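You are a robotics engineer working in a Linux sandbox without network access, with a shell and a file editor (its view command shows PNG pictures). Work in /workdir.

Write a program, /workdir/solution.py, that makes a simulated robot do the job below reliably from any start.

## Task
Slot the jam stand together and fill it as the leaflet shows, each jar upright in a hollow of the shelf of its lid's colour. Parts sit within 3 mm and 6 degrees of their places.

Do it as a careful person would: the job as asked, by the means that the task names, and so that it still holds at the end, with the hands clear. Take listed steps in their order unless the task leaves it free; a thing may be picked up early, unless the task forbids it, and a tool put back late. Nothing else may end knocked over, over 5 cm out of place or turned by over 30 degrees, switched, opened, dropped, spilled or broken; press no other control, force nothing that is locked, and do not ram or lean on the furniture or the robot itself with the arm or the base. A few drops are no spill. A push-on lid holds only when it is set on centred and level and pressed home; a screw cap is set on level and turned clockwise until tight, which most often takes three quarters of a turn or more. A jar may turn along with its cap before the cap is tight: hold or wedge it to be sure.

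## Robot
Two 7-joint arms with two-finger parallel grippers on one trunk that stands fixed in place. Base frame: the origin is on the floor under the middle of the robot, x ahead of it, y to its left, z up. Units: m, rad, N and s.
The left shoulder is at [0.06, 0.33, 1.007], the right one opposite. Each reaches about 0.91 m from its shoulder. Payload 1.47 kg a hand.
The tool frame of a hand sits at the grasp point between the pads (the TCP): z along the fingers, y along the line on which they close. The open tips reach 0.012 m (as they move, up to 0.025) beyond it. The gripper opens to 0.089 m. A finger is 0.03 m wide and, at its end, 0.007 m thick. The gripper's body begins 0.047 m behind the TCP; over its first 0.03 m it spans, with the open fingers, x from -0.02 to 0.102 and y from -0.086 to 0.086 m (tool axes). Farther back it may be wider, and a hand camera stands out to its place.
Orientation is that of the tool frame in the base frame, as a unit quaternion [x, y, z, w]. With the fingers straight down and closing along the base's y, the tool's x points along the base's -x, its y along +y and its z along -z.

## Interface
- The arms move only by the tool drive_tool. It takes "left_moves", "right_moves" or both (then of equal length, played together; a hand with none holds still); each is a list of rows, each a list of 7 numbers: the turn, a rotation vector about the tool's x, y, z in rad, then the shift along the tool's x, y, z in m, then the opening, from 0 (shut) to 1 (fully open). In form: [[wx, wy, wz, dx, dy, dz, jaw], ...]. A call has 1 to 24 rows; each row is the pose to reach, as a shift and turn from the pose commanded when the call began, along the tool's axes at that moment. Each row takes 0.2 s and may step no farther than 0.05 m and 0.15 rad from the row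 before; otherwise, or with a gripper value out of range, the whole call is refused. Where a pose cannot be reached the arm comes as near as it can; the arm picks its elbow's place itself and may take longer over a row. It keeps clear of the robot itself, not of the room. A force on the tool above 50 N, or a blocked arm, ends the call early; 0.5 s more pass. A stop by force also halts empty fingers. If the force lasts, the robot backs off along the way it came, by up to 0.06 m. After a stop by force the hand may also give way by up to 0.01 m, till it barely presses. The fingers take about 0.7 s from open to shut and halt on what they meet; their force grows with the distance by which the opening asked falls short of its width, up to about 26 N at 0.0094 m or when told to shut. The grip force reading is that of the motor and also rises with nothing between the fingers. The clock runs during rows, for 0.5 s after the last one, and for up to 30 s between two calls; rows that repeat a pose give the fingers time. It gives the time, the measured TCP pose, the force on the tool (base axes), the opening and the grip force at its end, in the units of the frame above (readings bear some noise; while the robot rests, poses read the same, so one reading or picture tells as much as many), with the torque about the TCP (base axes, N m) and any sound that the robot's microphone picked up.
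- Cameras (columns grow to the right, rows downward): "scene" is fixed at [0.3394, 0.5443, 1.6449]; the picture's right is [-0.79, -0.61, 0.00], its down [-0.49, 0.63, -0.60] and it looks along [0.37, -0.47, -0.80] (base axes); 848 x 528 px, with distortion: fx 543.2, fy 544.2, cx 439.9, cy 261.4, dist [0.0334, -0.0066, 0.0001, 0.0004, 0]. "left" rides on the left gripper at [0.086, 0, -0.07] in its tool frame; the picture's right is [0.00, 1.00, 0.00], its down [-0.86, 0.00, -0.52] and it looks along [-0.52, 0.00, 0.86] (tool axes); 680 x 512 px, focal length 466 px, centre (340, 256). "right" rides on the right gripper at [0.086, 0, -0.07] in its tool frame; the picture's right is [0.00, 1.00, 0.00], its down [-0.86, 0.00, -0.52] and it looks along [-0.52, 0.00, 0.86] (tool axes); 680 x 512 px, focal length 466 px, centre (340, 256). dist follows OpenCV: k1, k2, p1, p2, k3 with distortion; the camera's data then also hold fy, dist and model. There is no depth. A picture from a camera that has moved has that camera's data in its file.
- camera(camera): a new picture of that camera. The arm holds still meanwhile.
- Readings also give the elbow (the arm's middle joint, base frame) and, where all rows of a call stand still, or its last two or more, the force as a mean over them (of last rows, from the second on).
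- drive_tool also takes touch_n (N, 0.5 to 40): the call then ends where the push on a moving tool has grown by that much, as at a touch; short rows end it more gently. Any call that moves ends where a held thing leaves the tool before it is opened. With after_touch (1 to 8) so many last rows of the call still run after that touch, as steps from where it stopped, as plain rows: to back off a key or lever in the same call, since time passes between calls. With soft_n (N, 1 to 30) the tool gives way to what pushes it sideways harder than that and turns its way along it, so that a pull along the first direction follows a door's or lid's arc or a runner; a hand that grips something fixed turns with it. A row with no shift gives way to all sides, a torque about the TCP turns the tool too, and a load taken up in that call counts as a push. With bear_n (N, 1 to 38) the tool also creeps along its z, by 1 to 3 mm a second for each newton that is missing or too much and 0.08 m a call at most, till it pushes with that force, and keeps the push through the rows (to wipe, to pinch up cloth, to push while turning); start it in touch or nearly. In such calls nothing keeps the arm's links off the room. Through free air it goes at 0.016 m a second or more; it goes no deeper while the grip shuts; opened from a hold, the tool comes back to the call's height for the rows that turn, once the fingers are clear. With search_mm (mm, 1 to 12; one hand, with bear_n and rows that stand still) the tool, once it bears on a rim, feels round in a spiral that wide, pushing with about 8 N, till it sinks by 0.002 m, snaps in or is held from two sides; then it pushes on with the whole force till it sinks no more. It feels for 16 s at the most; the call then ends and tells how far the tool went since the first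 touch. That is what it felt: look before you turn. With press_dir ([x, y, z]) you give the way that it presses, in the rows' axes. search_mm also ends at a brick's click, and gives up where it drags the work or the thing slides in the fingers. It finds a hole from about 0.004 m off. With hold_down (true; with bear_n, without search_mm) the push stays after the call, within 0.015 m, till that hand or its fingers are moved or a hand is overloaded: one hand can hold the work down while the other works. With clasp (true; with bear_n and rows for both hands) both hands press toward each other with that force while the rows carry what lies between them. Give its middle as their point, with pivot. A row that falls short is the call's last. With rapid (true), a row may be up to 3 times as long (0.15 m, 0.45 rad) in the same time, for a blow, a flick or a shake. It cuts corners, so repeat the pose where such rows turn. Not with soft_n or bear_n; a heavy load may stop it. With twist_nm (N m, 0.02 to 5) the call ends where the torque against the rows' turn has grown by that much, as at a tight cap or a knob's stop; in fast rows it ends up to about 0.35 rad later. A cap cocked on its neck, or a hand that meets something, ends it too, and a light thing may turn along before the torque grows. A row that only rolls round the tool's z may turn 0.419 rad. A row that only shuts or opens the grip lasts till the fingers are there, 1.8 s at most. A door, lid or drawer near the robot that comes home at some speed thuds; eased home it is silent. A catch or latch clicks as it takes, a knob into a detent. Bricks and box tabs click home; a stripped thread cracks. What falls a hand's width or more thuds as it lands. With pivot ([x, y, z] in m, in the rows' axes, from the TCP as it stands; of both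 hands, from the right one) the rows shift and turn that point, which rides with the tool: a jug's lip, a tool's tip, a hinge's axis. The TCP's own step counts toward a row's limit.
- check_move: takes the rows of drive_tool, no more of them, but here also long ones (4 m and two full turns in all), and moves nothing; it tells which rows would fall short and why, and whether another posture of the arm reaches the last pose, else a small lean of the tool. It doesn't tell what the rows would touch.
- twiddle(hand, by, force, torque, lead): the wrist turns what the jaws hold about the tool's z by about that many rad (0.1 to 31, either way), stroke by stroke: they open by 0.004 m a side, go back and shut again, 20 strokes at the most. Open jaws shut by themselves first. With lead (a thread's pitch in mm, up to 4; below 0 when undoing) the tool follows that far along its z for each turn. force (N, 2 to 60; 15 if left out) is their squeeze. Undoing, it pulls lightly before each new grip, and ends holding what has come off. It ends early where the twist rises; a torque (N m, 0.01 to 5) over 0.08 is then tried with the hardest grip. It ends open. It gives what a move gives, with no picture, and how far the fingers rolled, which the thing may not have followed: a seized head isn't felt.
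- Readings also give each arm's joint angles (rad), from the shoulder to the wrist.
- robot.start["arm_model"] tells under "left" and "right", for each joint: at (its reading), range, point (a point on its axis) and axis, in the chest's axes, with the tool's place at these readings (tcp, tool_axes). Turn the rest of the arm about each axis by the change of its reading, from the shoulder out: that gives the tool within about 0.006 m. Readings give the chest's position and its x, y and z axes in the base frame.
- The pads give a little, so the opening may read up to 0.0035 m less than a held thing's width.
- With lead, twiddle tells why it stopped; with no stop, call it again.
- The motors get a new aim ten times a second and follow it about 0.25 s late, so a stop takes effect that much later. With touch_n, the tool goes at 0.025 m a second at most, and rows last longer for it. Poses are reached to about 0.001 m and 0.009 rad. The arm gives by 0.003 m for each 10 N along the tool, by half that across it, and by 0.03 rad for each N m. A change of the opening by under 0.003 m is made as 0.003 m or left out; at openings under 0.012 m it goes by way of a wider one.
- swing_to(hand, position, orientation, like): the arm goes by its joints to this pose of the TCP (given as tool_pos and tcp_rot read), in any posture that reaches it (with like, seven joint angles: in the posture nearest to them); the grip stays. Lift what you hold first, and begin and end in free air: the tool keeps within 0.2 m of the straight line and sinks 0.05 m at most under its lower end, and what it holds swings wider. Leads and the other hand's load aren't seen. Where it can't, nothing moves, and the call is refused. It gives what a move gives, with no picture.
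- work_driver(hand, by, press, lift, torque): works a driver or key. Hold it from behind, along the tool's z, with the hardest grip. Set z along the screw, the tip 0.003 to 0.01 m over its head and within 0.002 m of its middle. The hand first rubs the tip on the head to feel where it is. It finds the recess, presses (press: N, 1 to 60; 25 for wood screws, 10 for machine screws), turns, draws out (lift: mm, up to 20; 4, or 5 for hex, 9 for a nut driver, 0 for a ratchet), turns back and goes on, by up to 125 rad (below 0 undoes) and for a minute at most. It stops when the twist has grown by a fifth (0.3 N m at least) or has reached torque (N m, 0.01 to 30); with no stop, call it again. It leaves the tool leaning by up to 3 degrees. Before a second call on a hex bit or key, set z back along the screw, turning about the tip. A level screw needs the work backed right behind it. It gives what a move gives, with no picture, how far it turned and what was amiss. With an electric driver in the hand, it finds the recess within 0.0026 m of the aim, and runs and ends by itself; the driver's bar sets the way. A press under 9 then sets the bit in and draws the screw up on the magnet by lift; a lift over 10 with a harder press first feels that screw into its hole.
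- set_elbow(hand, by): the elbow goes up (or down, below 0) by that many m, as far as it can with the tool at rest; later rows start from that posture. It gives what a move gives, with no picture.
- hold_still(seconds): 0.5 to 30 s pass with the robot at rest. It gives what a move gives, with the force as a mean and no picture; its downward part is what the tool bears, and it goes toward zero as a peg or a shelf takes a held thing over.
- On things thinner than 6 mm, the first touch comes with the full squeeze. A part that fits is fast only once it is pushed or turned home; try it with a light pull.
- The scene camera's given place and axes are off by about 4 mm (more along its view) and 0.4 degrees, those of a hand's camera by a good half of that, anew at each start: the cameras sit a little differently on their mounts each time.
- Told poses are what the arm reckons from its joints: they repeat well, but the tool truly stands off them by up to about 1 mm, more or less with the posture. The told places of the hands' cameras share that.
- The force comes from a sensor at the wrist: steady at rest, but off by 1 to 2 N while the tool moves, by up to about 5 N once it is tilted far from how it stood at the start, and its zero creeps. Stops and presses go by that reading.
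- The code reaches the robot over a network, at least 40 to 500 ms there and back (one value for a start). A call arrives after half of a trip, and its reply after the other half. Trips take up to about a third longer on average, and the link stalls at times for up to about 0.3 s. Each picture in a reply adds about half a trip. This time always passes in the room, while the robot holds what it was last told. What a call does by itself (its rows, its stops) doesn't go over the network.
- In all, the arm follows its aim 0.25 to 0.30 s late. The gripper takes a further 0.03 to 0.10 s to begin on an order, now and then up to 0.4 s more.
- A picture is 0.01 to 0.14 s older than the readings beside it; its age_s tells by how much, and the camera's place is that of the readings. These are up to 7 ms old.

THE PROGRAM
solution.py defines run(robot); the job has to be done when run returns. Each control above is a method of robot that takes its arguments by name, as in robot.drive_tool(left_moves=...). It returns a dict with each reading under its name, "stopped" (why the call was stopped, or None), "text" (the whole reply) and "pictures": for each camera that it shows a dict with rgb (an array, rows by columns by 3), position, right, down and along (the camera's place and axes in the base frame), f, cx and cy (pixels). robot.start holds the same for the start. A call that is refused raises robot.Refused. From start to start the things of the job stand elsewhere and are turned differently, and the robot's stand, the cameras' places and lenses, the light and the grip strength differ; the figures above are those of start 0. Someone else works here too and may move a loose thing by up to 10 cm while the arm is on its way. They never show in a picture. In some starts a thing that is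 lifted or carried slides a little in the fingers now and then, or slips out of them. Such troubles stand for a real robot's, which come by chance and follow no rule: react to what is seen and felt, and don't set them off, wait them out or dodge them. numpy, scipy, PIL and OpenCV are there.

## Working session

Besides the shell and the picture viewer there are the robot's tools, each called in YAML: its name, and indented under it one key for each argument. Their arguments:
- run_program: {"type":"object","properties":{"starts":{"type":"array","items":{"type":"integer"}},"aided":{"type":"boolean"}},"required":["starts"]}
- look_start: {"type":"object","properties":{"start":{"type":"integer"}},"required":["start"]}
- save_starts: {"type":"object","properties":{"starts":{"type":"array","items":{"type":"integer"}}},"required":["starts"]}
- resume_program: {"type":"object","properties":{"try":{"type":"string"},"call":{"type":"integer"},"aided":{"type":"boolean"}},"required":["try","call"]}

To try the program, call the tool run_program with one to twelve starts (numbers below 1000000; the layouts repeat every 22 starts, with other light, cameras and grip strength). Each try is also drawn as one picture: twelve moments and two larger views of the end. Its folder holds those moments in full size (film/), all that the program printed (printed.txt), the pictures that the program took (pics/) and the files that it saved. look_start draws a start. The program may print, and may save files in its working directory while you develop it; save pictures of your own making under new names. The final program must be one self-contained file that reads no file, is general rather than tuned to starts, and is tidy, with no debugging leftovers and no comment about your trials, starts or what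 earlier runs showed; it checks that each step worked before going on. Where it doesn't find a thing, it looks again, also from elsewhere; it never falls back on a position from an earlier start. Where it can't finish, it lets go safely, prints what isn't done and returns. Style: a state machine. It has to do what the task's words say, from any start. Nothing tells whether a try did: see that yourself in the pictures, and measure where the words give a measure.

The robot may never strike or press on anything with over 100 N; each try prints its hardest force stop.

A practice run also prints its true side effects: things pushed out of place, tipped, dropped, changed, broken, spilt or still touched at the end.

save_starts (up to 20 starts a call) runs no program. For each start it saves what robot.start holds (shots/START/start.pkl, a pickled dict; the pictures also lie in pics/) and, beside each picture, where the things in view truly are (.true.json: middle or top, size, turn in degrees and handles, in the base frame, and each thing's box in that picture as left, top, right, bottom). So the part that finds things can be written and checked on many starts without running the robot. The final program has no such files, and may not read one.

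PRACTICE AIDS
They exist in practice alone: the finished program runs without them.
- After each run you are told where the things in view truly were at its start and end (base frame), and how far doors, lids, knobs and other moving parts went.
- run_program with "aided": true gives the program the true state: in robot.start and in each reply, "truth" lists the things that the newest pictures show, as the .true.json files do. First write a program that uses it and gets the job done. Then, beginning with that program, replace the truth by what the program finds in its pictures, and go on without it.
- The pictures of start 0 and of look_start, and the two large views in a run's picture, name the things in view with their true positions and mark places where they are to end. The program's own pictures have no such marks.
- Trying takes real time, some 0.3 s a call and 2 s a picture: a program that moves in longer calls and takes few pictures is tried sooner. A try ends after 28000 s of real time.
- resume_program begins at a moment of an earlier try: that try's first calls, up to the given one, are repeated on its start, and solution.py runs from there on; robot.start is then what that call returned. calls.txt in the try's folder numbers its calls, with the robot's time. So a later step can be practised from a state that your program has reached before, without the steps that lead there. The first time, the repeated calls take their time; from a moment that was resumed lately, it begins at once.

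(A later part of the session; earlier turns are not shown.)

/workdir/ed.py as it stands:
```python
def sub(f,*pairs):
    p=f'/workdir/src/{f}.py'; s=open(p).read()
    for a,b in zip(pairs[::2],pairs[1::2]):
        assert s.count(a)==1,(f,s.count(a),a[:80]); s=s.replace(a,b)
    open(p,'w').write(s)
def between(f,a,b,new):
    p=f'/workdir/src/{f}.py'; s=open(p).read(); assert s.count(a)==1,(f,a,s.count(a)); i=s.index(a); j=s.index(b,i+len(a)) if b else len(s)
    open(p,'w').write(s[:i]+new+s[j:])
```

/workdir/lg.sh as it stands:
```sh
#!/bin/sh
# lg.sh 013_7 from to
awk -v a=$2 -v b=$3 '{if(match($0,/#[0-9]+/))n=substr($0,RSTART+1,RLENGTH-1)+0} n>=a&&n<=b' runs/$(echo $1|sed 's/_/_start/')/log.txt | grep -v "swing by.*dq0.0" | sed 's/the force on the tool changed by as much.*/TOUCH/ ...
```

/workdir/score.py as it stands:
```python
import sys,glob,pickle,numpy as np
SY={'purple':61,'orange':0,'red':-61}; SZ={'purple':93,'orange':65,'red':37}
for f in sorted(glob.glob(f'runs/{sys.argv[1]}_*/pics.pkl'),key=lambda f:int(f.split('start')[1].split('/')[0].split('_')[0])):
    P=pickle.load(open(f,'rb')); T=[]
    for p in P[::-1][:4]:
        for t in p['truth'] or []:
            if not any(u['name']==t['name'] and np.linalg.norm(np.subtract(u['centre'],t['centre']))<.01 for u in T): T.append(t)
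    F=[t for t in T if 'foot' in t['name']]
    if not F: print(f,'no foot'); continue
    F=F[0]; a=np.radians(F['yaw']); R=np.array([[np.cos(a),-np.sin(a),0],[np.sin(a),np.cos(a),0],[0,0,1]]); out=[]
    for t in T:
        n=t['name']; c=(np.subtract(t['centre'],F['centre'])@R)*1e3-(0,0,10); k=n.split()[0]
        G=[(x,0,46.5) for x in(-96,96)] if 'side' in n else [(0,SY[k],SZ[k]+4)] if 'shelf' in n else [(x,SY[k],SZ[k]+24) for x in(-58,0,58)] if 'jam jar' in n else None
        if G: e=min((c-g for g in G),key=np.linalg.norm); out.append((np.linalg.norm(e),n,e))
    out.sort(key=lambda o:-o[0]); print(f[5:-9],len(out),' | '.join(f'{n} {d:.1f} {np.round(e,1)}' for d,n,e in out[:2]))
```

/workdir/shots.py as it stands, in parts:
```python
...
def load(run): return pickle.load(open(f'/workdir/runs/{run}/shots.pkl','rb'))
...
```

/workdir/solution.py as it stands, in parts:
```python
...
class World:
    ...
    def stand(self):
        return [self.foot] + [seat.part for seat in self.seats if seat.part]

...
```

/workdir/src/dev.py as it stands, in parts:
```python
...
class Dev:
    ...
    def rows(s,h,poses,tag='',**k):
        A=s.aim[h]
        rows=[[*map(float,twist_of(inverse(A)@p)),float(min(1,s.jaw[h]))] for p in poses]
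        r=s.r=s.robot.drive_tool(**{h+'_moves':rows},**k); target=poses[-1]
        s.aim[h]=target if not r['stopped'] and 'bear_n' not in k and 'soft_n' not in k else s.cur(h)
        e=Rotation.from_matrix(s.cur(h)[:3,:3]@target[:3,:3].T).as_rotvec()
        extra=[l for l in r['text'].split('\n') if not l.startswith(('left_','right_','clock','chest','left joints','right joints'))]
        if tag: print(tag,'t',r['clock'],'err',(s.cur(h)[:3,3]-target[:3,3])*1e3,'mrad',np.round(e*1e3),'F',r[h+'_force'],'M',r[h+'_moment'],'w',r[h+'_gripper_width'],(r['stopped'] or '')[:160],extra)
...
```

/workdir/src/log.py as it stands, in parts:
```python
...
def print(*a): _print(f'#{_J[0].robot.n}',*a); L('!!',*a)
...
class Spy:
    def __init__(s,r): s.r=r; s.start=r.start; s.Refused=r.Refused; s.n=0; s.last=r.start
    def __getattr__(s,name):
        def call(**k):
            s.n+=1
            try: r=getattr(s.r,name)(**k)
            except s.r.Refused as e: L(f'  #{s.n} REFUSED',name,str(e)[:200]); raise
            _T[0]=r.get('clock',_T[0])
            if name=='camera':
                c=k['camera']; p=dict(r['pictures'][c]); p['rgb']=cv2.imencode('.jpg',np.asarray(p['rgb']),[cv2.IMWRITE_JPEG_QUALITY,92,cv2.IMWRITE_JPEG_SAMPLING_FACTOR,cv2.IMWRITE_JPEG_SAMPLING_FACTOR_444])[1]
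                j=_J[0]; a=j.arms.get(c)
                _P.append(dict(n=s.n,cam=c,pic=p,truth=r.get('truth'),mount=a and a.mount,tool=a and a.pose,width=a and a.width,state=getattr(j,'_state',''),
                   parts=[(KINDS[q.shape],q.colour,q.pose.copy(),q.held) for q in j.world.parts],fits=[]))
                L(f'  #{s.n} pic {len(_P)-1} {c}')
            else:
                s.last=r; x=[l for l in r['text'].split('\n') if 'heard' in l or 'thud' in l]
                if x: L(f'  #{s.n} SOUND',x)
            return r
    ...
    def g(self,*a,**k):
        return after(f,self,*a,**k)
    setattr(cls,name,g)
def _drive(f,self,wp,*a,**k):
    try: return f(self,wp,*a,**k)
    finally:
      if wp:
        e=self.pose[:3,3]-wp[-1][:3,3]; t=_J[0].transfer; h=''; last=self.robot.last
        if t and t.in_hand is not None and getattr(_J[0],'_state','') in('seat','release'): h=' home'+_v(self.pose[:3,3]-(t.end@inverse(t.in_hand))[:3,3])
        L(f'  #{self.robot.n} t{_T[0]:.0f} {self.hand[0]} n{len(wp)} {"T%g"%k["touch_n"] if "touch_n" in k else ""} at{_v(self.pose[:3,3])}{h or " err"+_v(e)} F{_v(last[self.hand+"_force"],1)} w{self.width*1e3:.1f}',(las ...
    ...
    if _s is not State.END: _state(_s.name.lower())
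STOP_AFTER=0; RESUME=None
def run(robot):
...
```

View /workdir/runs/015_start12/film.png

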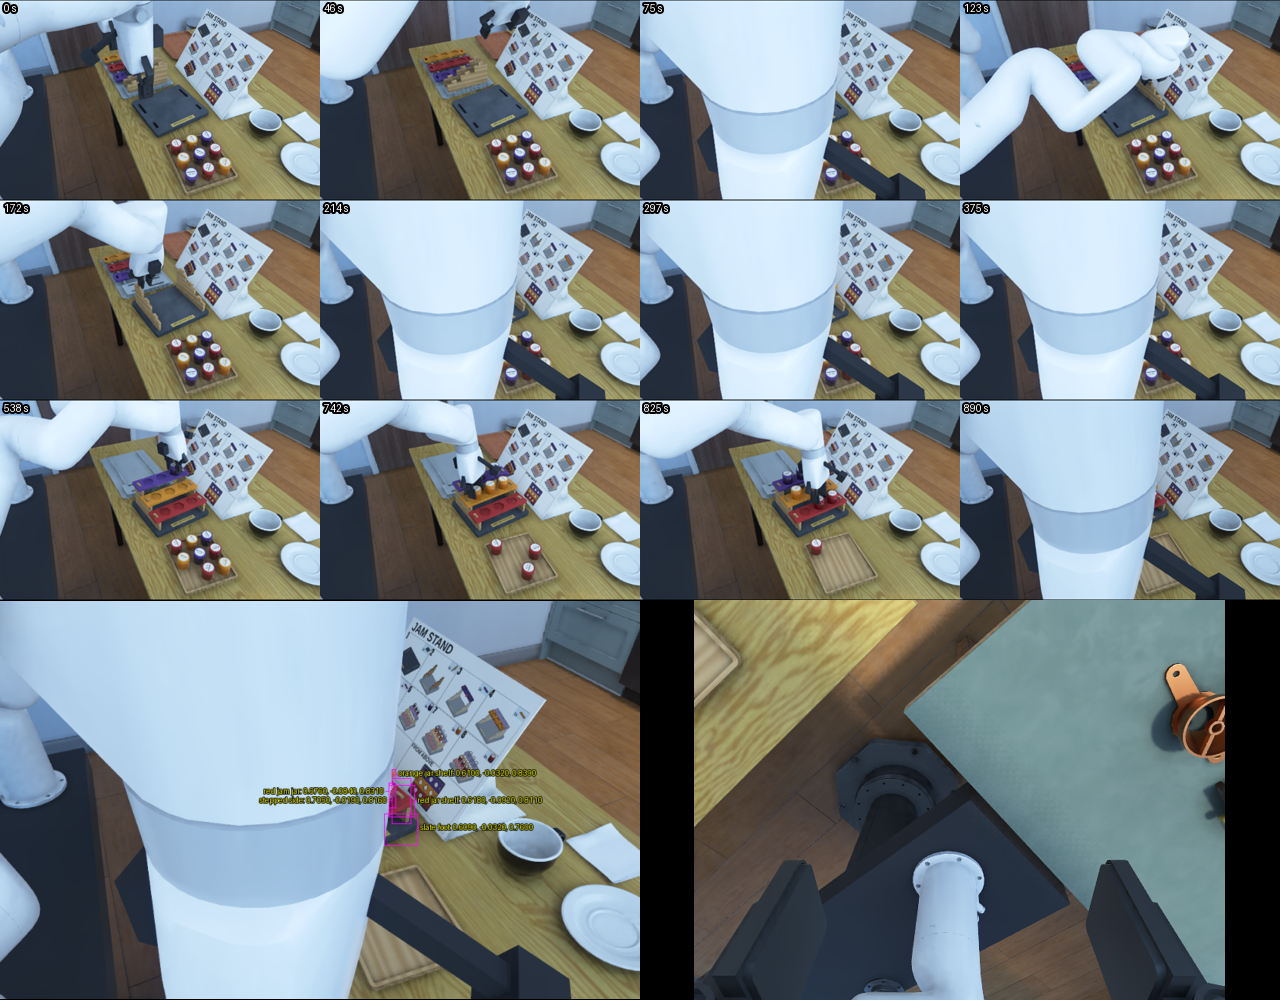

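```bash
cd /workdir && python3 score.py 015; python3 - <<'E'
import pickle,numpy as np
for n in range(22):
    s=pickle.load(open(f'shots/{n}/start.pkl','rb')); print(n,np.round(s['pictures']['scene']['position'],2),np.round(s['left_tool_pos'],2),np.round(s['right_tool_pos'],2))
E
./lg.sh 015_6 303 335
```

```text
015_start4 14 orange jam jar 2.1 [-0.3  2.1 -0. ] | purple jam jar 1.7 [-0.   1.4  1. ]
015_start6 14 orange jam jar 2.0 [-2.   0.3 -0. ] | purple jam jar 1.9 [-1.7 -0.9  0. ]
015_start9 14 stepped side 1.5 [0.2 1.4 0.5] | purple jam jar 1.3 [-1.3  0.1  0. ]
015_start11 14 red jam jar 2.1 [-1.1  1.9 -0. ] | orange jam jar 1.7 [-0.3 -1.7 -0. ]
015_start12 14 purple jam jar 2.5 [2.1 1.4 0. ] | purple jam jar 2.1 [2.1 0.2 0. ]
015_start16 14 purple jam jar 1.7 [1.7 0.1 0. ] | purple jar shelf 1.4 [ 1.4  0.2 -0. ]
015_start18 14 orange jam jar 1.6 [ 0.8 -1.3 -0. ] | orange jam jar 1.6 [-0.8  1.3 -0. ]
015_start20 14 purple jam jar 1.5 [ 1.1 -0.   1. ] | red jam jar 1.4 [ 1.  1. -0.]
0 [0.34 0.54 1.64] [0.38 0.11 1.08] [ 0.5  -0.34  1.03]
1 [ 0.15 -1.02  2.17] [0.44 0.15 1.04] [ 0.44 -0.27  1.03]
2 [ 0.05 -0.    1.83] [0.46 0.   1.1 ] [ 0.44 -0.47  1.07]
3 [ 0.11 -0.51  1.53] [0.44 0.14 1.01] [ 0.53 -0.38  1.03]
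4 [0.01 0.66 1.37] [0.45 0.09 1.  ] [ 0.39 -0.24  1.07]
5 [ 0.25 -0.92  1.59] [0.5  0.1  1.04] [ 0.27 -0.67  1.01]
6 [ 0.41 -0.52  1.6 ] [0.45 0.1  1.01] [ 0.46 -0.28  1.  ]
7 [ 0.42 -0.77  1.71] [0.43 0.17 1.04] [ 0.34 -0.62  1.02]
8 [ 0.02 -1.28  2.21] [0.46 0.08 1.02] [ 0.31 -0.65  1.08]
9 [0.28 0.95 1.75] [0.38 0.08 1.08] [ 0.47 -0.35  1.01]
10 [0.13 1.2  1.77] [ 0.46 -0.01  1.01] [ 0.39 -0.47  1.06]
11 [0.16 0.75 2.27] [ 0.46 -0.03  0.97] [ 0.46 -0.48  1.01]
12 [ 0.3 -0.7  1.4] [0.45 0.12 1.01] [ 0.43 -0.25  1.08]
13 [ 0.36 -0.69  1.76] [0.42 0.2  1.04] [ 0.34 -0.62  1.02]
14 [0.24 0.78 1.25] [0.39 0.06 1.08] [ 0.43 -0.37  1.05]
15 [0.77 0.45 1.42] [ 0.39 -0.05  1.1 ] [ 0.37 -0.49  1.1 ]
16 [ 0.37 -0.62  1.54] [0.44 0.13 1.02] [ 0.38 -0.26  1.08]
17 [-0.17  1.3   1.85] [0.37 0.13 1.08] [ 0.43 -0.25  1.08]
18 [0.71 0.29 1.62] [ 0.46 -0.02  1.08] [ 0.42 -0.48  1.06]
19 [0.36 0.65 1.51] [0.39 0.05 1.09] [ 0.42 -0.38  1.08]
20 [ 0.36 -0.85  1.41] [0.46 0.02 1.06] [ 0.4  -0.34  1.09]
21 [0.41 0.61 1.49] [0.39 0.06 1.07] [ 0.39 -0.36  1.06]
  #303 pic 72 right
     fit stand n821 s0.87 d[0.1 -0.7 0.6 -0.3 0.1 0.2]
     fit jar n96 s0.80 d[-0.1 2.1 -0.0 0.5 -0.6 0.9]
  off ja[-0.8 -0.7 1.0]
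PLAN #303 t536
  == orange jar right cost 0.7 lean 10 at[-2.1 -0.0 -0.3] w38 from[572.7 -248.3 797.9] to[601.2 -11.5 880.9] 
APPROACH #303 t536
  #305 t546 r n41  at[573.2 -245.9 907.4] err[0.1 0.4 -0.2] F[-0.2 -0.9 0.7] w46.8  [0.4 0.3 -0.2 1.9 -0.1 1.1 2.1]
  #307 pic 73 right
     fit jar n116 s0.85 d[-0.1 0.4 -0.0 0.3 -0.0 -0.1]
  #308 t550 r n8  at[573.2 -246.2 839.6] err[0.1 0.4 0.1] F[0.0 -0.7 1.1] w46.8  
  #309 pic 74 right
     fit jar n116 s0.88 d[-0.1 0.1 -0.0 -0.2 0.2 0.0]
GRASP #309 t550
  #310 t552 r n2 T3 at[573.4 -246.3 797.4] err[0.0 0.1 -0.1] F[-0.4 -0.7 1.0] w46.8  
  #311 t554 r n2  at[573.3 -246.3 797.5] err[-0.1 0.1 0.0] F[-0.3 -0.8 0.9] w37.1  
  #312 pic 75 right
     fit jar n101 s0.92 d[-0.1 0.2 -0.0 -0.0 0.0 0.0]
  #313 t556 r n1  at[573.2 -246.6 817.2] err[-0.2 -0.2 -0.3] F[0.0 -0.7 0.2] w37.1  
CARRY #313 t556
  #314 t558 r n42  at[573.4 -246.2 919.5] err[-27.2 -232.6 -21.1] F[-0.2 -0.4 0.7] w25.7  the held thing left the tool; the command [0.4 0.3 -0.2 1.8 -0.1 1.1 2.1]
!! CARRY: the part left the fingers
RECOVER #314 t558
  #315 t559 r n2  at[573.3 -246.1 919.4] err[-0.1 0.3 -0.1] F[-0.2 -0.6 0.9] w25.7  
  #316 t561 r n3  at[573.0 -246.5 999.8] err[-0.4 -0.1 0.3] F[-0.1 -0.8 0.7] w25.7  
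     forget orange jar [573.0 -248.3 919.8]
SEEK #316 t561
  #318 t568 r n27  at[539.0 -383.5 998.2] err[0.6 -0.3 0.3] F[0.0 -0.4 0.7] w88.9  [1.1 -0.7 -1.3 2.4 -0.0 0.6 -0.3]
  #319 pic 76 right
  #320 t572 r n14  at[451.0 -270.2 980.2] err[-0.1 -0.0 0.1] F[0.1 -0.1 1.0] w88.9  [0.1 -0.6 -0.1 3.1 -0.3 -0.2 0.2]
  #321 pic 77 right
  #322 t573 r n4  at[451.1 -270.7 1100.1] err[-0.0 -0.5 0.1] F[0.1 0.0 1.1] w88.9  
  #323 t575 r swing by[41.7 138.5 -0.3] dq0.8 off0.2 
  #324 t578 r n10  at[493.6 -132.4 997.0] err[0.5 0.4 -0.1] F[-0.1 0.0 0.9] w88.9  [0.7 -0.2 0.0 2.4 -1.0 0.9 1.0]
  #325 pic 78 right
     found orange jar at[583.3 -254.0 798.0] z[-0.8 0.1 100.0]
     fit stand n1403 s0.85 d[0.8 -2.1 0.3 0.0 -0.3 -0.1]
     fit jar n234 s0.82 d[-1.1 -8.0 0.0 -0.0 -0.0 -0.1]
     fit jar n241 s0.89 d[-4.9 -9.6 0.0 0.1 -0.2 0.1]
     fit shelf n380 s0.78 d[12.1 1.0 0.4 0.1 -0.2 0.1]
     fit jar n353 s0.85 d[4.3 -2.5 -0.0 0.2 0.2 -1.0]
     fit jar n354 s0.77 d[-0.1 -0.5 0.0 -0.0 -0.0 0.0]
     fit jar n355 s0.76 d[2.7 -1.0 -0.0 -0.4 0.9 0.5]
     fit jar n355 s0.82 d[6.3 -0.0 -0.0 -0.8 1.3 1.2]
     fit jar n336 s0.73 d[2.2 -2.8 -0.0 -0.7 1.5 1.3]
     fit side n160 s0.91 d[0.1 -1.8 -2.1 -0.2 -0.2 0.0]
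     fit jar n241 s0.89 d[-3.2 -3.4 0.0 0.0 0.0 -0.0]
     fit jar n235 s0.83 d[-1.5 -4.3 0.0 -0.0 0.0 -0.0]
     fit shelf n382 s0.82 d[7.0 -0.2 -0.6 0.1 0.0 0.1]
     fit jar n354 s0.77 d[0.0 0.4 -0.0 -0.0 0.0 0.0]
     fit jar n356 s0.77 d[1.4 -0.0 -0.0 -0.0 0.0 0.1]
     fit jar n336 s0.73 d[0.7 -1.2 -0.0 -0.0 -0.0 0.1]
     fit jar n355 s0.82 d[2.2 -0.5 -0.0 -0.0 -0.0 0.1]
     fit jar n352 s0.85 d[1.2 -0.9 -0.0 -0.0 -0.0 -0.0]
     fit side n160 s0.92 d[0.1 0.1 -0.5 -0.1 -0.1 0.0]
PLAN #325 t578
  == orange jar left cost 0.9 lean 30 at[-5.9 -0.0 -1.7] w38 from[583.3 -254.0 798.0] to[601.2 -11.1 880.5] 
APPROACH #325 t578
  #326 t589 r n4  at[493.0 -132.9 1100.1] err[-0.1 -0.1 0.1] F[0.3 -0.2 0.9] w88.9  
  #327 t591 r swing by[-163.4 -447.2 49.9] dq1.4 off0.0 
  #328 t593 r n5  at[330.0 -579.9 1149.8] err[0.0 0.1 -0.2] F[0.2 -0.5 0.6] w88.9  
  #329 t596 l swing by[246.6 -825.2 -50.2] dq1.6 off0.5 
  #330 t601 l n14  at[578.8 -250.0 907.0] err[0.1 0.2 0.7] F[-0.1 0.3 0.1] w46.4  [0.8 0.8 0.0 1.2 -0.1 0.6 0.1]
  #332 pic 79 left
     fit jar n110 s0.88 d[-0.0 0.4 0.2 0.2 -0.1 -0.2]
  #333 t604 l n8  at[579.0 -249.6 838.1] err[0.1 0.6 -0.0] F[0.3 0.4 0.9] w46.4  
  #334 pic 80 left
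     fit jar n110 s0.96 d[-0.0 0.1 0.0 0.1 0.2 -0.2]
GRASP #334 t604
  #335 t607 l n2 T3 at[579.1 -250.4 796.7] err[-0.2 -0.4 0.8] F[0.4 0.7 1.0] w46.4  
```

```bash
cd /workdir; ./lg.sh 015_11 484 503 | grep -v "fit \(jar\|shelf\|side\) n[23]"; echo ------; ./lg.sh 015_12 205 225 | grep -v "fit \(jar\|shelf\|side\) n[2-9][0-9][0-9]"; echo -----; ./lg.sh 015_20 98 128 | grep -v "fit \(jar\|shelf\) n[2-9][0-9][0-9]"
```

```text
  #484 t990 r n39  at[564.9 -502.1 906.4] err[0.1 0.1 0.4] F[-0.1 0.0 0.5] w47.3  [-0.6 0.2 0.3 2.1 -0.1 0.7 -0.0]
  #486 pic 118 right
     fit jar n116 s0.87 d[0.1 0.3 -0.1 -1.0 1.1 0.3]
  #487 t994 r n8  at[563.8 -501.5 837.8] err[-0.2 0.0 -0.4] F[0.2 0.0 0.3] w46.7  
  #488 pic 119 right
     fit jar n116 s0.90 d[0.0 0.1 -0.0 0.0 -0.0 0.2]
GRASP #488 t994
  #489 t996 r n2 T3 at[563.5 -501.5 796.8] err[-0.4 0.5 0.3] F[0.0 0.0 0.2] w46.7  
  #490 t998 r n2  at[563.4 -501.5 796.9] err[-0.5 0.5 0.4] F[-0.1 0.4 0.3] w26.9  
  #491 t1000 r n2  at[563.4 -501.6 796.9] err[-0.5 0.4 0.4] F[-0.2 0.0 0.1] w46.7  
!! GRASP: the fingers did not close on the red jar
RECOVER #491 t1000
  #492 t1001 r n2  at[563.4 -501.6 796.9] err[-0.5 0.4 0.4] F[-0.1 0.1 0.3] w46.7  
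  #493 t1002 r n3  at[563.3 -502.3 877.0] err[-0.6 -0.3 0.5] F[-0.2 -0.2 0.2] w46.7  
     forget red jar [565.8 -502.5 796.8]
SEEK #493 t1002
  #494 t1007 r n18  at[459.7 -597.9 996.6] err[0.2 -0.5 0.9] F[0.1 0.4 0.5] w88.7  [-0.8 -0.2 -0.0 2.4 1.1 0.8 -1.1]
  #495 pic 120 right
  #496 t1011 r n14  at[452.7 -452.4 981.1] err[0.0 -0.1 0.9] F[-0.5 0.5 0.8] w88.7  [-0.8 -0.6 0.7 2.7 2.0 0.0 -1.6]
  #497 pic 121 right
  #498 t1013 r n4  at[452.6 -452.3 1099.9] err[-0.1 0.0 -0.1] F[0.0 0.6 0.4] w88.7  
  #499 t1017 r swing by[111.5 86.6 0.2] dq3.0 off0.2 
  #500 t1020 r n10  at[564.5 -365.2 999.1] err[0.2 0.3 -0.2] F[0.0 0.4 0.7] w88.7  [-0.0 -0.1 0.2 2.2 -0.9 0.9 0.9]
  #501 pic 122 right
     found red jar at[508.5 -501.7 797.3] z[-0.1 0.1 100.0]
     fit stand n903 s0.91 d[0.2 -1.1 -1.7 0.6 -0.5 -0.3]
     fit jar n180 s0.95 d[-2.2 -1.8 -0.0 0.1 0.0 -0.0]
     fit jar n180 s0.96 d[-0.8 -1.2 -0.0 0.0 0.0 -0.0]
PLAN #501 t1020
  == red jar right cost 0.8 lean 20 at[-4.1 -0.0 -0.8] w38 from[508.5 -501.7 797.2] to[589.9 -201.4 852.2] 
APPROACH #501 t1020
  #503 t1035 r n27  at[511.5 -499.2 906.2] err[0.2 -0.5 -0.2] F[-0.2 0.1 0.3] w47.3  [-0.2 0.2 -0.1 1.9 -0.3 1.2 2.3]
------
  #205 t379 l n9  at[568.1 342.5 809.2] err[0.0 0.1 -0.3] F[-0.1 -0.1 0.6] w86.0  [0.4 0.4 -0.3 2.0 -0.3 0.8 1.9]
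  #206 pic 45 left
GRASP #206 t379
  #207 t381 l n2 T3 at[568.2 343.1 784.5] err[0.3 0.7 2.1] F[-0.3 -0.2 1.4] w86.4  TOUCH
  #208 t382 l n1  at[567.7 342.9 787.7] err[-0.2 0.5 0.2] F[-0.3 -0.1 0.5] w86.0  
  #209 t383 l n2  at[567.8 342.8 788.2] err[-0.1 0.4 0.7] F[0.1 -0.2 0.9] w78.8  
  #210 pic 46 left
     fit shelf n195 s0.77 d[0.1 -0.1 0.3 -0.8 0.1 0.3]
  #211 t386 l n1  at[567.7 342.4 808.3] err[-0.2 -0.0 0.8] F[-0.4 -0.3 -0.2] w78.8  
CARRY #211 t386
  #212 SOUND ['heard: thud']
  #212 t390 l n49  at[583.6 208.1 920.9] err[-35.5 308.5 29.9] F[0.2 -0.7 0.8] w69.1  the held thing left the tool; the command [0.5 0.2 -0.2 2.1 -0.4 0.8 1.2]
!! CARRY: the part left the fingers
RECOVER #212 t390
  #213 t391 l n2  at[583.6 208.2 921.0] err[0.2 0.0 0.0] F[0.0 -0.6 1.1] w69.1  
  #214 t393 l n3  at[583.3 208.0 1000.2] err[-0.1 -0.2 -0.8] F[0.1 -0.7 0.8] w69.1  
     forget red shelf [580.9 206.9 906.0]
SEEK #214 t393
  #215 t396 l n16  at[541.3 84.3 1003.8] err[0.2 -0.3 -0.5] F[0.4 -1.0 1.4] w88.9  [0.7 0.1 0.0 2.0 -0.8 1.0 0.7]
  #216 pic 47 left
  #217 t400 l n14  at[430.2 199.7 982.6] err[-0.0 -0.1 0.1] F[0.9 -0.6 2.5] w88.9  [0.4 -0.7 -0.2 2.9 -1.9 0.3 1.7]
  #218 pic 48 left
  #219 t404 l n15  at[507.5 336.5 991.4] err[0.1 -0.4 0.3] F[0.2 0.4 2.3] w88.9  [0.7 0.3 -1.4 2.3 -1.7 -1.1 1.5]
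  #220 pic 49 left
     found red shelf at[577.3 226.0 776.4] z[-0.2 4.6 99.9]
     fit stand n1394 s0.93 d[-1.6 0.6 -0.4 -0.9 0.3 -0.3]
PLAN #220 t404
  == red shelf right cost 0.7 lean 30 at[0.0 2.1 15.9] w79 from[577.3 226.0 776.4] to[617.8 -92.4 816.0] 
APPROACH #220 t404
  #221 t434 l n4  at[507.3 336.7 1100.5] err[-0.1 -0.2 0.5] F[0.4 0.4 2.3] w88.9  
  #222 t439 l swing by[-177.3 243.2 49.5] dq2.9 off0.0 
  #223 t441 l n5  at[330.1 580.1 1150.0] err[0.1 0.1 0.0] F[-0.6 0.1 0.5] w88.9  
  #224 t444 r swing by[245.1 811.6 -50.3] dq1.6 off0.6 
  #225 t447 r n14  at[575.9 230.9 902.1] err[-0.1 0.1 -0.1] F[-0.5 -0.2 -0.3] w86.0  [0.8 0.8 0.0 1.3 -0.1 0.6 0.1]
-----
  #98 t201 r n9  at[660.7 92.5 810.7] err[-0.1 -0.1 -0.6] F[-0.7 0.5 -0.1] w86.0  [0.3 0.9 0.3 1.3 0.2 0.6 -1.1]
  #99 pic 26 right
     fit shelf n163 s0.95 d[0.2 -0.2 -0.1 0.2 -0.1 0.3]
GRASP #99 t201
  #100 t203 r n2 T3 at[661.3 92.5 786.4] err[0.3 0.0 1.9] F[-0.7 0.3 0.9] w86.0  TOUCH
  #101 t204 r n1  at[661.1 92.5 789.6] err[0.1 0.0 0.2] F[-0.6 0.3 -0.1] w86.0  
  #102 t206 r n2  at[660.9 92.4 789.6] err[-0.1 -0.1 0.2] F[-0.5 0.3 -0.1] w78.1  
  #103 pic 27 right
     fit shelf n114 s0.96 d[0.1 0.1 2.4 0.2 0.1 0.2]
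  #104 t208 r n1  at[660.6 92.6 809.0] err[-0.4 0.1 -0.4] F[-0.7 0.4 -0.7] w78.1  
CARRY #104 t208
  #106 t216 r n33  at[758.6 -213.2 948.0] err[-0.2 -0.4 -0.3] F[0.6 0.4 -1.3] w77.2  [0.4 0.5 -0.2 1.6 0.1 0.5 0.1]
  #108 pic 28 right
     fit shelf n115 s0.40 d[2.2 -8.2 3.4 0.4 -1.4 -2.1]
     fit shelf n138 s0.87 d[-193.2 -1.3 4.9 -0.2 -1.7 -2.5]
     fit stand n151 s0.85 d[-0.4 0.1 -1.8 0.1 -0.4 -0.1]
     fit side n55 s0.87 d[-0.2 0.1 0.0 -0.0 -0.0 -0.0]
     fit side n55 s0.79 d[-0.2 -0.0 -0.1 0.0 -0.1 -0.0]
  #109 t219 r n6  at[756.4 -213.2 916.0] err[-0.1 0.1 0.0] F[0.2 0.6 -1.2] w77.2  
SEAT #109 t219
  #110 t220 r n1 T3 at[756.0 -213.5 908.0] home[-5.5 -0.3 17.2] F[0.5 0.6 -1.7] w77.2  
  #111 pic 29 right
     fit shelf n138 s0.87 d[-2.4 0.6 -0.3 0.1 0.5 -0.1]
  #112 t222 r n1  at[761.4 -213.6 906.4] home[0.4 -0.5 15.5] F[0.3 0.6 -1.5] w77.2  
  #113 t223 r n1 T3 at[761.0 -213.3 901.5] home[-0.0 -0.2 10.6] F[1.1 0.3 -2.6] w76.3  TOUCH
  #114 t225 r n1 T5 at[761.5 -212.5 898.0] home[0.5 0.6 7.1] F[1.0 0.5 1.2] w63.1  TOUCH
!! SEAT: the part left the fingers
RECOVER #114 t225
  #115 t226 r n2  at[761.0 -212.9 897.3] err[-0.0 0.2 -0.7] F[0.7 0.7 -0.6] w69.3  
  #116 t227 r n3  at[760.9 -212.7 976.1] err[-0.1 0.4 -1.9] F[0.9 0.3 -1.0] w69.3  
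     forget purple shelf [762.1 -212.4 879.3]
SEEK #116 t227
  #117 t231 r n14  at[708.0 -345.8 993.9] err[0.4 -0.3 -1.0] F[-0.3 0.9 -0.8] w88.9  [-0.4 0.3 0.3 1.8 1.0 0.7 -0.9]
  #118 pic 30 right
  #119 t236 r n14  at[609.9 -221.2 980.5] err[-0.3 -0.1 -1.0] F[0.3 1.3 -1.7] w88.9  [-0.8 0.2 1.3 2.5 0.7 -0.6 -0.7]
  #120 pic 31 right
  #121 t241 r n13  at[701.4 -90.9 998.9] err[-0.2 0.2 -1.3] F[0.6 0.6 -1.2] w88.9  [1.4 1.1 -1.5 1.5 0.7 0.9 -0.2]
  #122 pic 32 right
     found purple shelf at[761.8 -214.2 873.0] z[0.3 -0.8 100.0]
     fit stand n1429 s0.82 d[1.4 1.1 0.4 0.5 -0.1 0.1]
     fit shelf n1019 s0.86 d[-0.0 0.1 0.0 0.0 -0.0 0.0]
     fit jar n160 s0.84 d[-4.1 8.2 0.0 -0.3 -0.4 1.1]
     fit jar n98 s0.75 d[-4.8 -0.8 0.0 -0.0 -0.7 0.2]
     fit jar n56 s0.77 d[-2.0 1.3 0.0 0.0 -1.1 0.2]
     fit side n482 s0.83 d[-3.9 13.3 0.3 -0.3 -0.5 -0.5]
     fit side n536 s0.85 d[-0.6 4.4 -3.1 -0.2 -0.2 0.5]
     fit shelf n1019 s0.88 d[1.1 -1.9 -1.0 0.1 -0.0 0.1]
     fit jar n150 s0.89 d[-5.2 9.7 0.0 0.1 0.0 -0.3]
     fit jar n56 s0.76 d[-2.6 1.0 0.0 0.1 0.2 -0.1]
     fit jar n96 s0.75 d[-3.8 -0.9 0.0 -0.0 -0.4 -0.0]
     fit side n538 s0.88 d[-1.6 -0.4 -0.1 -0.0 -0.0 0.0]
     fit side n488 s0.83 d[1.7 -0.2 0.5 0.0 0.1 0.2]
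PLAN #122 t241
  == orange shelf left cost 1.6 lean 0 at[0.0 0.0 12.6] w58 from[690.4 263.9 773.2] to[660.8 88.6 773.0] RELAY
APPROACH #122 t241
  #123 t271 r n4  at[701.4 -91.3 1099.3] err[-0.2 -0.2 -0.7] F[0.6 0.7 -1.1] w88.9  
  #124 t274 r swing by[-371.7 -488.5 51.2] dq2.1 off0.0 
  #125 t276 r n5  at[330.1 -580.1 1150.3] err[0.1 -0.1 0.3] F[-0.4 0.1 -0.1] w88.9  
  #126 t278 l swing by[345.2 -315.7 -50.4] dq1.1 off0.7 
  #127 t282 l n15  at[690.4 263.9 895.5] err[-0.0 -0.0 -0.3] F[-0.2 0.1 0.1] w70.0  [0.1 0.6 0.1 1.4 -0.0 1.1 -0.0]
```

```bash
cd /workdir && python3 - <<'E'
from ed import *
sub('log',"""            s.n+=1
            try: r=getattr(s.r,name)(**k)
""","""            s.n+=1; cut=False
            if name=='drive_tool' and s.drop is not None:
                key=[q for q in k if q.endswith('_moves')][0]; rows=k[key]
                if s.drop<len(rows):
                    k[key]=rows[:s.drop]+[r[:6]+[min(1,r[6]+.25)] for r in (rows+rows[-1:]*2)[s.drop:s.drop+3]]; cut=True; s.drop=None
                else: s.drop-=len(rows)
            try:
                r=getattr(s.r,name)(**k)
                if cut: r['stopped']='injected drop'
""","s.n=0; s.last=r.start","s.n=0; s.last=r.start; s.drop=None; s.dropped=set()",
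"""def _drive(f,self,wp,*a,**k):
""","""def _drive(f,self,wp,*a,**k):
    j=_J[0]; step=len(j.world.stand())
    if getattr(j,'_state','')=='carry' and step in DROPS and step not in self.robot.dropped and len(wp)>12:
        self.robot.dropped.add(step); self.robot.drop=int(np.random.default_rng().uniform(0,.85)*len(wp))
""","STOP_AFTER=0; RESUME=None","STOP_AFTER=0; RESUME=None; DROPS=()")
E
cat > build.sh <<'E'
#!/bin/sh
# build.sh [dev [STOP_AFTER [DROPS e.g. 1,2]]]
cd /workdir; cat src/[a-z]_*.py > solution.py
if [ "$1" = dev ]; then cat src/log.py >> solution.py; echo "STOP_AFTER=${2:-0}; DROPS=[${3}]" >> solution.py; fi
python3 -m py_compile solution.py && wc -l solution.py
E
./build.sh dev 2 1,2; tail -c 300 solution.py
```

```text
1858 solution.py
c) for c in ('scene',)]
    except Exception: traceback.print_exc(file=sys.stdout); traceback.print_exc(file=_L)
    print('t',_T[0],'MB',resource.getrusage(0).ru_maxrss//1024); pickle.dump(_P[:260],open('pics.pkl','wb')); pickle.dump(_S,open('plans.pkl','wb')); _L.close()
STOP_AFTER=2; DROPS=[1,2]
```

run_program:
  starts: [13,14,17,19,21,10]
  aided: true

```text
start 13: the program ran to its end; ended at 688 s after 170 calls; force stops 0; side effects: none; picture: runs/016_start13/film.png
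truly, at the start (base frame, m): slate foot middle [0.634, 0.011, 0.76], turned -77.0 degrees; stepped side middle [0.603, 0.249, 0.815], turned -75.0 degrees; stepped side middle [0.615, 0.206, 0.815], turned -75.0 degrees; red jar shelf middle [0.559, 0.411, 0.768], turned 15.0 degrees; red jam jar middle [0.619, -0.171, 0.776], turned -77.0 degrees; red jam jar middle [0.698, -0.272, 0.776], turned -117.0 degrees; red jam jar middle [0.737, -0.203, 0.776], turned -157.0 degrees; orange jar shelf middle [0.535, 0.496, 0.768], turned 15.0 degrees; orange jam jar middle [0.632, -0.228, 0.776], turned -37.0 degrees; orange jam jar middle [0.672, -0.159, 0.776], turned -77.0 degrees; orange jam jar middle [0.751, -0.259, 0.776], turned -117.0 degrees; purple jar shelf middle [0.582, 0.326, 0.768], turned 15.0 degrees; purple jam jar middle [0.646, -0.284, 0.776], turned 3.0 degrees; purple jam jar middle [0.685, -0.215, 0.776], turned -37.0 degrees; purple jam jar middle [0.724, -0.146, 0.776], turned -77.0 degrees; copper hopper middle [0.315, -0.806, 0.773], turned 148.0 degrees
truly, at the end (base frame, m): slate foot middle [0.634, 0.011, 0.76], turned -77.0 degrees; stepped side middle [0.619, 0.044, 0.774], turned -128.0 degrees; stepped side middle [0.656, -0.082, 0.817], turned -77.0 degrees; red jar shelf middle [0.559, 0.411, 0.768], turned 15.0 degrees; red jam jar middle [0.619, -0.171, 0.776], turned -77.0 degrees; red jam jar middle [0.698, -0.272, 0.776], turned -117.0 degrees; red jam jar middle [0.737, -0.203, 0.776], turned -157.0 degrees; orange jar shelf middle [0.535, 0.496, 0.768], turned 15.0 degrees; orange jam jar middle [0.632, -0.228, 0.776], turned -37.0 degrees; orange jam jar middle [0.672, -0.159, 0.776], turned -77.0 degrees; orange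 jam jar middle [0.751, -0.259, 0.776], turned -117.0 degrees; purple jar shelf middle [0.582, 0.326, 0.768], turned 15.0 degrees; purple jam jar middle [0.646, -0.284, 0.776], turned 3.0 degrees; purple jam jar middle [0.685, -0.215, 0.776], turned -37.0 degrees; purple jam jar middle [0.724, -0.146, 0.776], turned -77.0 degrees
#44 CARRY: the part left the fingers
#88 CARRY: the part left the fingers
#169 Not done: still to be put in: side, purple shelf, orange shelf, red shelf, purple jar, purple jar, purple jar, orange jar, orange jar, orange jar, red jar, red jar, red jar
#170 t 687.1 MB 465

start 14: the program ran to its end; ended at 307 s after 146 calls; force stops 0; side effects: none; picture: runs/016_start14/film.png
truly, at the start (base frame, m): slate foot middle [0.604, -0.141, 0.76], turned -100.0 degrees; stepped side middle [0.597, 0.105, 0.815], turned -98.0 degrees; stepped side middle [0.591, 0.061, 0.815], turned -98.0 degrees; red jar shelf middle [0.621, 0.272, 0.768], turned -8.0 degrees; red jam jar middle [0.461, -0.307, 0.776], turned -99.0 degrees; red jam jar middle [0.495, -0.43, 0.776], turned -139.0 degrees; red jam jar middle [0.558, -0.381, 0.776], turned -179.0 degrees; orange jar shelf middle [0.634, 0.359, 0.768], turned -8.0 degrees; orange jam jar middle [0.451, -0.364, 0.776], turned -59.0 degrees; orange jam jar middle [0.514, -0.316, 0.776], turned -99.0 degrees; orange jam jar middle [0.548, -0.439, 0.776], turned -139.0 degrees; purple jar shelf middle [0.608, 0.184, 0.768], turned -8.0 degrees; purple jam jar middle [0.442, -0.421, 0.776], turned -19.0 degrees; purple jam jar middle [0.505, -0.373, 0.776], turned -59.0 degrees; purple jam jar middle [0.567, -0.324, 0.776], turned -99.0 degrees; rimmed jar board middle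 [0.505, -0.373, 0.756], turned -99.0 degrees
truly, at the end (base frame, m): slate foot middle [0.604, -0.141, 0.76], turned -100.0 degrees; stepped side middle [0.588, -0.236, 0.817], turned -100.0 degrees; stepped side middle [0.621, -0.046, 0.817], turned -100.0 degrees; red jar shelf middle [0.621, 0.272, 0.768], turned -8.0 degrees; red jam jar middle [0.461, -0.307, 0.776], turned -99.0 degrees; red jam jar middle [0.495, -0.43, 0.776], turned -139.0 degrees; red jam jar middle [0.558, -0.381, 0.776], turned -179.0 degrees; orange jar shelf middle [0.634, 0.359, 0.768], turned -8.0 degrees; orange jam jar middle [0.451, -0.364, 0.776], turned -59.0 degrees; orange jam jar middle [0.514, -0.316, 0.776], turned -99.0 degrees; orange jam jar middle [0.548, -0.439, 0.776], turned -139.0 degrees; purple jar shelf middle [0.608, 0.184, 0.768], turned -8.0 degrees; purple jam jar middle [0.442, -0.421, 0.776], turned -19.0 degrees; purple jam jar middle [0.505, -0.373, 0.776], turned -59.0 degrees; purple jam jar middle [0.567, -0.324, 0.776], turned -99.0 degrees
#47 CARRY: the part left the fingers
#100 CARRY: the part left the fingers
#145 Not done: still to be put in: purple shelf, orange shelf, red shelf, purple jar, purple jar, purple jar, orange jar, orange jar, orange jar, red jar, red jar, red jar
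#146 t 306.7 MB 462

start 17: the program ran to its end; ended at 402 s after 201 calls; force stops 0; side effects: none; picture: runs/016_start17/film.png
truly, at the start (base frame, m): slate foot middle [0.619, 0.006, 0.76], turned -85.0 degrees; stepped side middle [0.558, 0.219, 0.815], turned -77.0 degrees; stepped side middle [0.568, 0.175, 0.815], turned -77.0 degrees; red jar shelf middle [0.521, 0.382, 0.768], turned 13.0 degrees; red jam jar middle [0.475, -0.206, 0.776], turned -87.0 degrees; red jam jar middle [0.535, -0.319, 0.776], turned -127.0 degrees; red jam jar middle [0.586, -0.258, 0.776], turned -167.0 degrees; orange jar shelf middle [0.502, 0.468, 0.768], turned 13.0 degrees; orange jam jar middle [0.478, -0.264, 0.776], turned -47.0 degrees; orange jam jar middle [0.529, -0.203, 0.776], turned -87.0 degrees; orange jam jar middle [0.589, -0.316, 0.776], turned -127.0 degrees; purple jar shelf middle [0.54, 0.297, 0.768], turned 13.0 degrees; purple jam jar middle [0.481, -0.322, 0.776], turned -7.0 degrees; purple jam jar middle [0.532, -0.261, 0.776], turned -47.0 degrees; purple jam jar middle [0.583, -0.2, 0.776], turned -87.0 degrees; rimmed jar board middle [0.532, -0.261, 0.756], turned -87.0 degrees
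truly, at the end (base frame, m): slate foot middle [0.619, 0.006, 0.76], turned -85.0 degrees; stepped side middle [0.628, -0.089, 0.816], turned -85.0 degrees; stepped side middle [0.61, 0.102, 0.817], turned -85.0 degrees; red jar shelf middle [0.521, 0.382, 0.768], turned 13.0 degrees; red jam jar middle [0.475, -0.206, 0.776], turned -87.0 degrees; red jam jar middle [0.535, -0.319, 0.776], turned -127.0 degrees; red jam jar middle [0.586, -0.258, 0.776], turned -167.0 degrees; orange jar shelf middle [0.502, 0.468, 0.768], turned 13.0 degrees; orange jam jar middle [0.478, -0.264, 0.776], turned -47.0 degrees; orange jam jar middle [0.529, -0.203, 0.776], turned -87.0 degrees; orange jam jar middle [0.589, -0.316, 0.776], turned -127.0 degrees; purple jar shelf middle [0.54, 0.297, 0.768], turned 13.0 degrees; purple jam jar middle [0.481, -0.322, 0.776], turned -7.0 degrees; purple jam jar middle [0.532, -0.261, 0.776], turned -47.0 degrees; purple jam jar middle [0.583, -0.2, 0.776], turned -87.0 degrees
#47 CARRY: the part left the fingers
#95 CARRY: the part left the fingers
#179 press [('2.1', 'side', -3)]
#200 Not done: still to be put in: purple shelf, orange shelf, red shelf, purple jar, purple jar, purple jar, orange jar, orange jar, orange jar, red jar, red jar, red jar
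#201 t 401.7 MB 460

start 19: the program ran to its end; ended at 4631 s after 997 calls; force stops 0; side effects: rack cheek1 on the floor; picture: runs/016_start19/film.png
truly, at the start (base frame, m): slate foot middle [0.549, -0.158, 0.76], turned -179.0 degrees; stepped side middle [0.617, 0.08, 0.815], turned -101.0 degrees; stepped side middle [0.608, 0.035, 0.815], turned -101.0 degrees; red jar shelf middle [0.648, 0.245, 0.768], turned -11.0 degrees; red jam jar middle [0.506, -0.337, 0.776], turned -96.0 degrees; red jam jar middle [0.548, -0.458, 0.776], turned -136.0 degrees; red jam jar middle [0.607, -0.406, 0.776], turned -176.0 degrees; orange jar shelf middle [0.664, 0.331, 0.768], turned -11.0 degrees; orange jam jar middle [0.5, -0.395, 0.776], turned -56.0 degrees; orange jam jar middle [0.56, -0.343, 0.776], turned -96.0 degrees; orange jam jar middle [0.602, -0.463, 0.776], turned -136.0 degrees; purple jar shelf middle [0.631, 0.158, 0.768], turned -11.0 degrees; purple jam jar middle [0.494, -0.453, 0.776], turned -16.0 degrees; purple jam jar middle [0.554, -0.4, 0.776], turned -56.0 degrees; purple jam jar middle [0.613, -0.348, 0.776], turned -96.0 degrees; rimmed jar board middle [0.554, -0.4, 0.756], turned -96.0 degrees
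truly, at the end (base frame, m): slate foot middle [0.549, -0.158, 0.76], turned -179.0 degrees; stepped side middle [0.645, -0.162, 0.828], turned -179.0 degrees; stepped side middle [0.414, 0.045, 0.004], turned -71.0 degrees; red jar shelf middle [0.648, 0.245, 0.768], turned -11.0 degrees; red jam jar middle [0.513, -0.333, 0.776], turned -97.0 degrees; red jam jar middle [0.564, -0.448, 0.776], turned -136.0 degrees; red jam jar middle [0.595, -0.418, 0.776], turned -179.0 degrees; orange jar shelf middle [0.664, 0.331, 0.768], turned -11.0 degrees; orange jam jar middle [0.516, -0.383, 0.776], turned -55.0 degrees; orange jam jar middle [0.546, -0.352, 0.776], turned -96.0 degrees; orange jam jar middle [0.606, -0.462, 0.776], turned -136.0 degrees; purple jar shelf middle [0.631, 0.158, 0.768], turned -11.0 degrees; purple jam jar middle [0.513, -0.441, 0.776], turned -14.0 degrees; purple jam jar middle [0.553, -0.403, 0.776], turned -55.0 degrees; purple jam jar middle [0.601, -0.358, 0.776], turned -96.0 degrees
#43 CARRY: the part left the fingers
#123 SEEK: the arm fell short
#889 SEEK: the arm fell short
#950 SEEK: the arm fell short
#984 CARRY: the arm fell short
#985 CARRY: the arm fell short
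#986 CARRY: the arm fell short
#989 CARRY: the side is not seen in the fingers
#996 Not done: still to be put in: side, side, purple shelf, orange shelf, red shelf, purple jar, purple jar, purple jar, orange jar, orange jar, orange jar, red jar, red jar, red jar
#997 t 4630.6 MB 462

start 21: the program ran to its end; ended at 348 s after 160 calls; force stops 0; side effects: none; picture: runs/016_start21/film.png
truly, at the start (base frame, m): slate foot middle [0.631, -0.149, 0.76], turned -95.0 degrees; stepped side middle [0.705, 0.056, 0.815], turned -90.0 degrees; stepped side middle [0.704, 0.011, 0.815], turned -90.0 degrees; red jar shelf middle [0.706, 0.224, 0.768], turned 0.0 degrees; red jam jar middle [0.575, -0.326, 0.776], turned -98.0 degrees; red jam jar middle [0.613, -0.448, 0.776], turned -138.0 degrees; red jam jar middle [0.674, -0.398, 0.776], turned -178.0 degrees; orange jar shelf middle [0.707, 0.312, 0.768], turned 0.0 degrees; orange jam jar middle [0.567, -0.383, 0.776], turned -58.0 degrees; orange jam jar middle [0.628, -0.333, 0.776], turned -98.0 degrees; orange jam jar middle [0.666, -0.455, 0.776], turned -138.0 degrees; purple jar shelf middle [0.706, 0.136, 0.768], turned 0.0 degrees; purple jam jar middle [0.559, -0.44, 0.776], turned -18.0 degrees; purple jam jar middle [0.62, -0.39, 0.776], turned -58.0 degrees; purple jam jar middle [0.682, -0.34, 0.776], turned -98.0 degrees; rimmed jar board middle [0.62, -0.39, 0.756], turned -98.0 degrees
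truly, at the end (base frame, m): slate foot middle [0.631, -0.149, 0.76], turned -95.0 degrees; stepped side middle [0.639, -0.053, 0.817], turned -94.0 degrees; stepped side middle [0.623, -0.244, 0.817], turned -94.0 degrees; red jar shelf middle [0.706, 0.224, 0.768], turned 0.0 degrees; red jam jar middle [0.575, -0.326, 0.776], turned -98.0 degrees; red jam jar middle [0.613, -0.448, 0.776], turned -138.0 degrees; red jam jar middle [0.674, -0.398, 0.776], turned -178.0 degrees; orange jar shelf middle [0.707, 0.312, 0.768], turned 0.0 degrees; orange jam jar middle [0.567, -0.383, 0.776], turned -58.0 degrees; orange jam jar middle [0.628, -0.333, 0.776], turned -98.0 degrees; orange jam jar middle [0.666, -0.455, 0.776], turned -138.0 degrees; purple jar shelf middle [0.706, 0.136, 0.768], turned 0.0 degrees; purple jam jar middle [0.559, -0.44, 0.776], turned -18.0 degrees; purple jam jar middle [0.62, -0.39, 0.776], turned -58.0 degrees; purple jam jar middle [0.682, -0.34, 0.776], turned -98.0 degrees
#47 CARRY: the part left the fingers
#91 CARRY: the part left the fingers
#107 press [('1.5', 'side', 1)]
#159 Not done: still to be put in: purple shelf, orange shelf, red shelf, purple jar, purple jar, purple jar, orange jar, orange jar, orange jar, red jar, red jar, red jar
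#160 t 347.8 MB 460

start 10: the program ran to its end; ended at 708 s after 537 calls; force stops 0; side effects: none; picture: runs/016_start10/film.png
truly, at the start (base frame, m): slate foot middle [0.661, -0.234, 0.76], turned -94.0 degrees; stepped side middle [0.713, -0.017, 0.815], turned -103.0 degrees; stepped side middle [0.703, -0.061, 0.815], turned -103.0 degrees; red jar shelf middle [0.753, 0.146, 0.768], turned -13.0 degrees; red jam jar middle [0.558, -0.403, 0.776], turned -103.0 degrees; red jam jar middle [0.585, -0.528, 0.776], turned -143.0 degrees; red jam jar middle [0.651, -0.483, 0.776], turned 177.0 degrees; orange jar shelf middle [0.773, 0.232, 0.768], turned -13.0 degrees; orange jam jar middle [0.545, -0.459, 0.776], turned -63.0 degrees; orange jam jar middle [0.611, -0.415, 0.776], turned -103.0 degrees; orange jam jar middle [0.641, -0.552, 0.776], turned 79.0 degrees; purple jar shelf middle [0.732, 0.061, 0.768], turned -13.0 degrees; purple jam jar middle [0.532, -0.516, 0.776], turned -23.0 degrees; purple jam jar middle [0.598, -0.471, 0.776], turned -63.0 degrees; purple jam jar middle [0.663, -0.426, 0.776], turned -103.0 degrees; rimmed jar board middle [0.598, -0.471, 0.756], turned -103.0 degrees
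truly, at the end (base frame, m): slate foot middle [0.661, -0.234, 0.76], turned -94.0 degrees; stepped side middle [0.713, -0.021, 0.827], turned 76.0 degrees; stepped side middle [0.704, -0.061, 0.815], turned -103.0 degrees; red jar shelf middle [0.753, 0.146, 0.768], turned -13.0 degrees; red jam jar middle [0.558, -0.403, 0.776], turned -103.0 degrees; orange jar shelf middle [0.774, 0.232, 0.768], turned -13.0 degrees; purple jar shelf middle [0.733, 0.061, 0.768], turned -13.0 degrees
#33 missing [('jar', 'purple')]
#55 CARRY: the part left the fingers
#153 SEAT: the side does not go in
#229 SEAT: the side does not go in
#332 SEAT: the side does not go in
#408 SEAT: the side does not go in
#511 SEAT: the side does not go in
#529 SEAT: the side is not seen in the fingers
#536 Not done: still to be put in: side, side, purple shelf, orange shelf, red shelf, purple jar, purple jar, purple jar, orange jar, orange jar, orange jar, red jar, red jar, red jar
#537 t 707.5 MB 460
```

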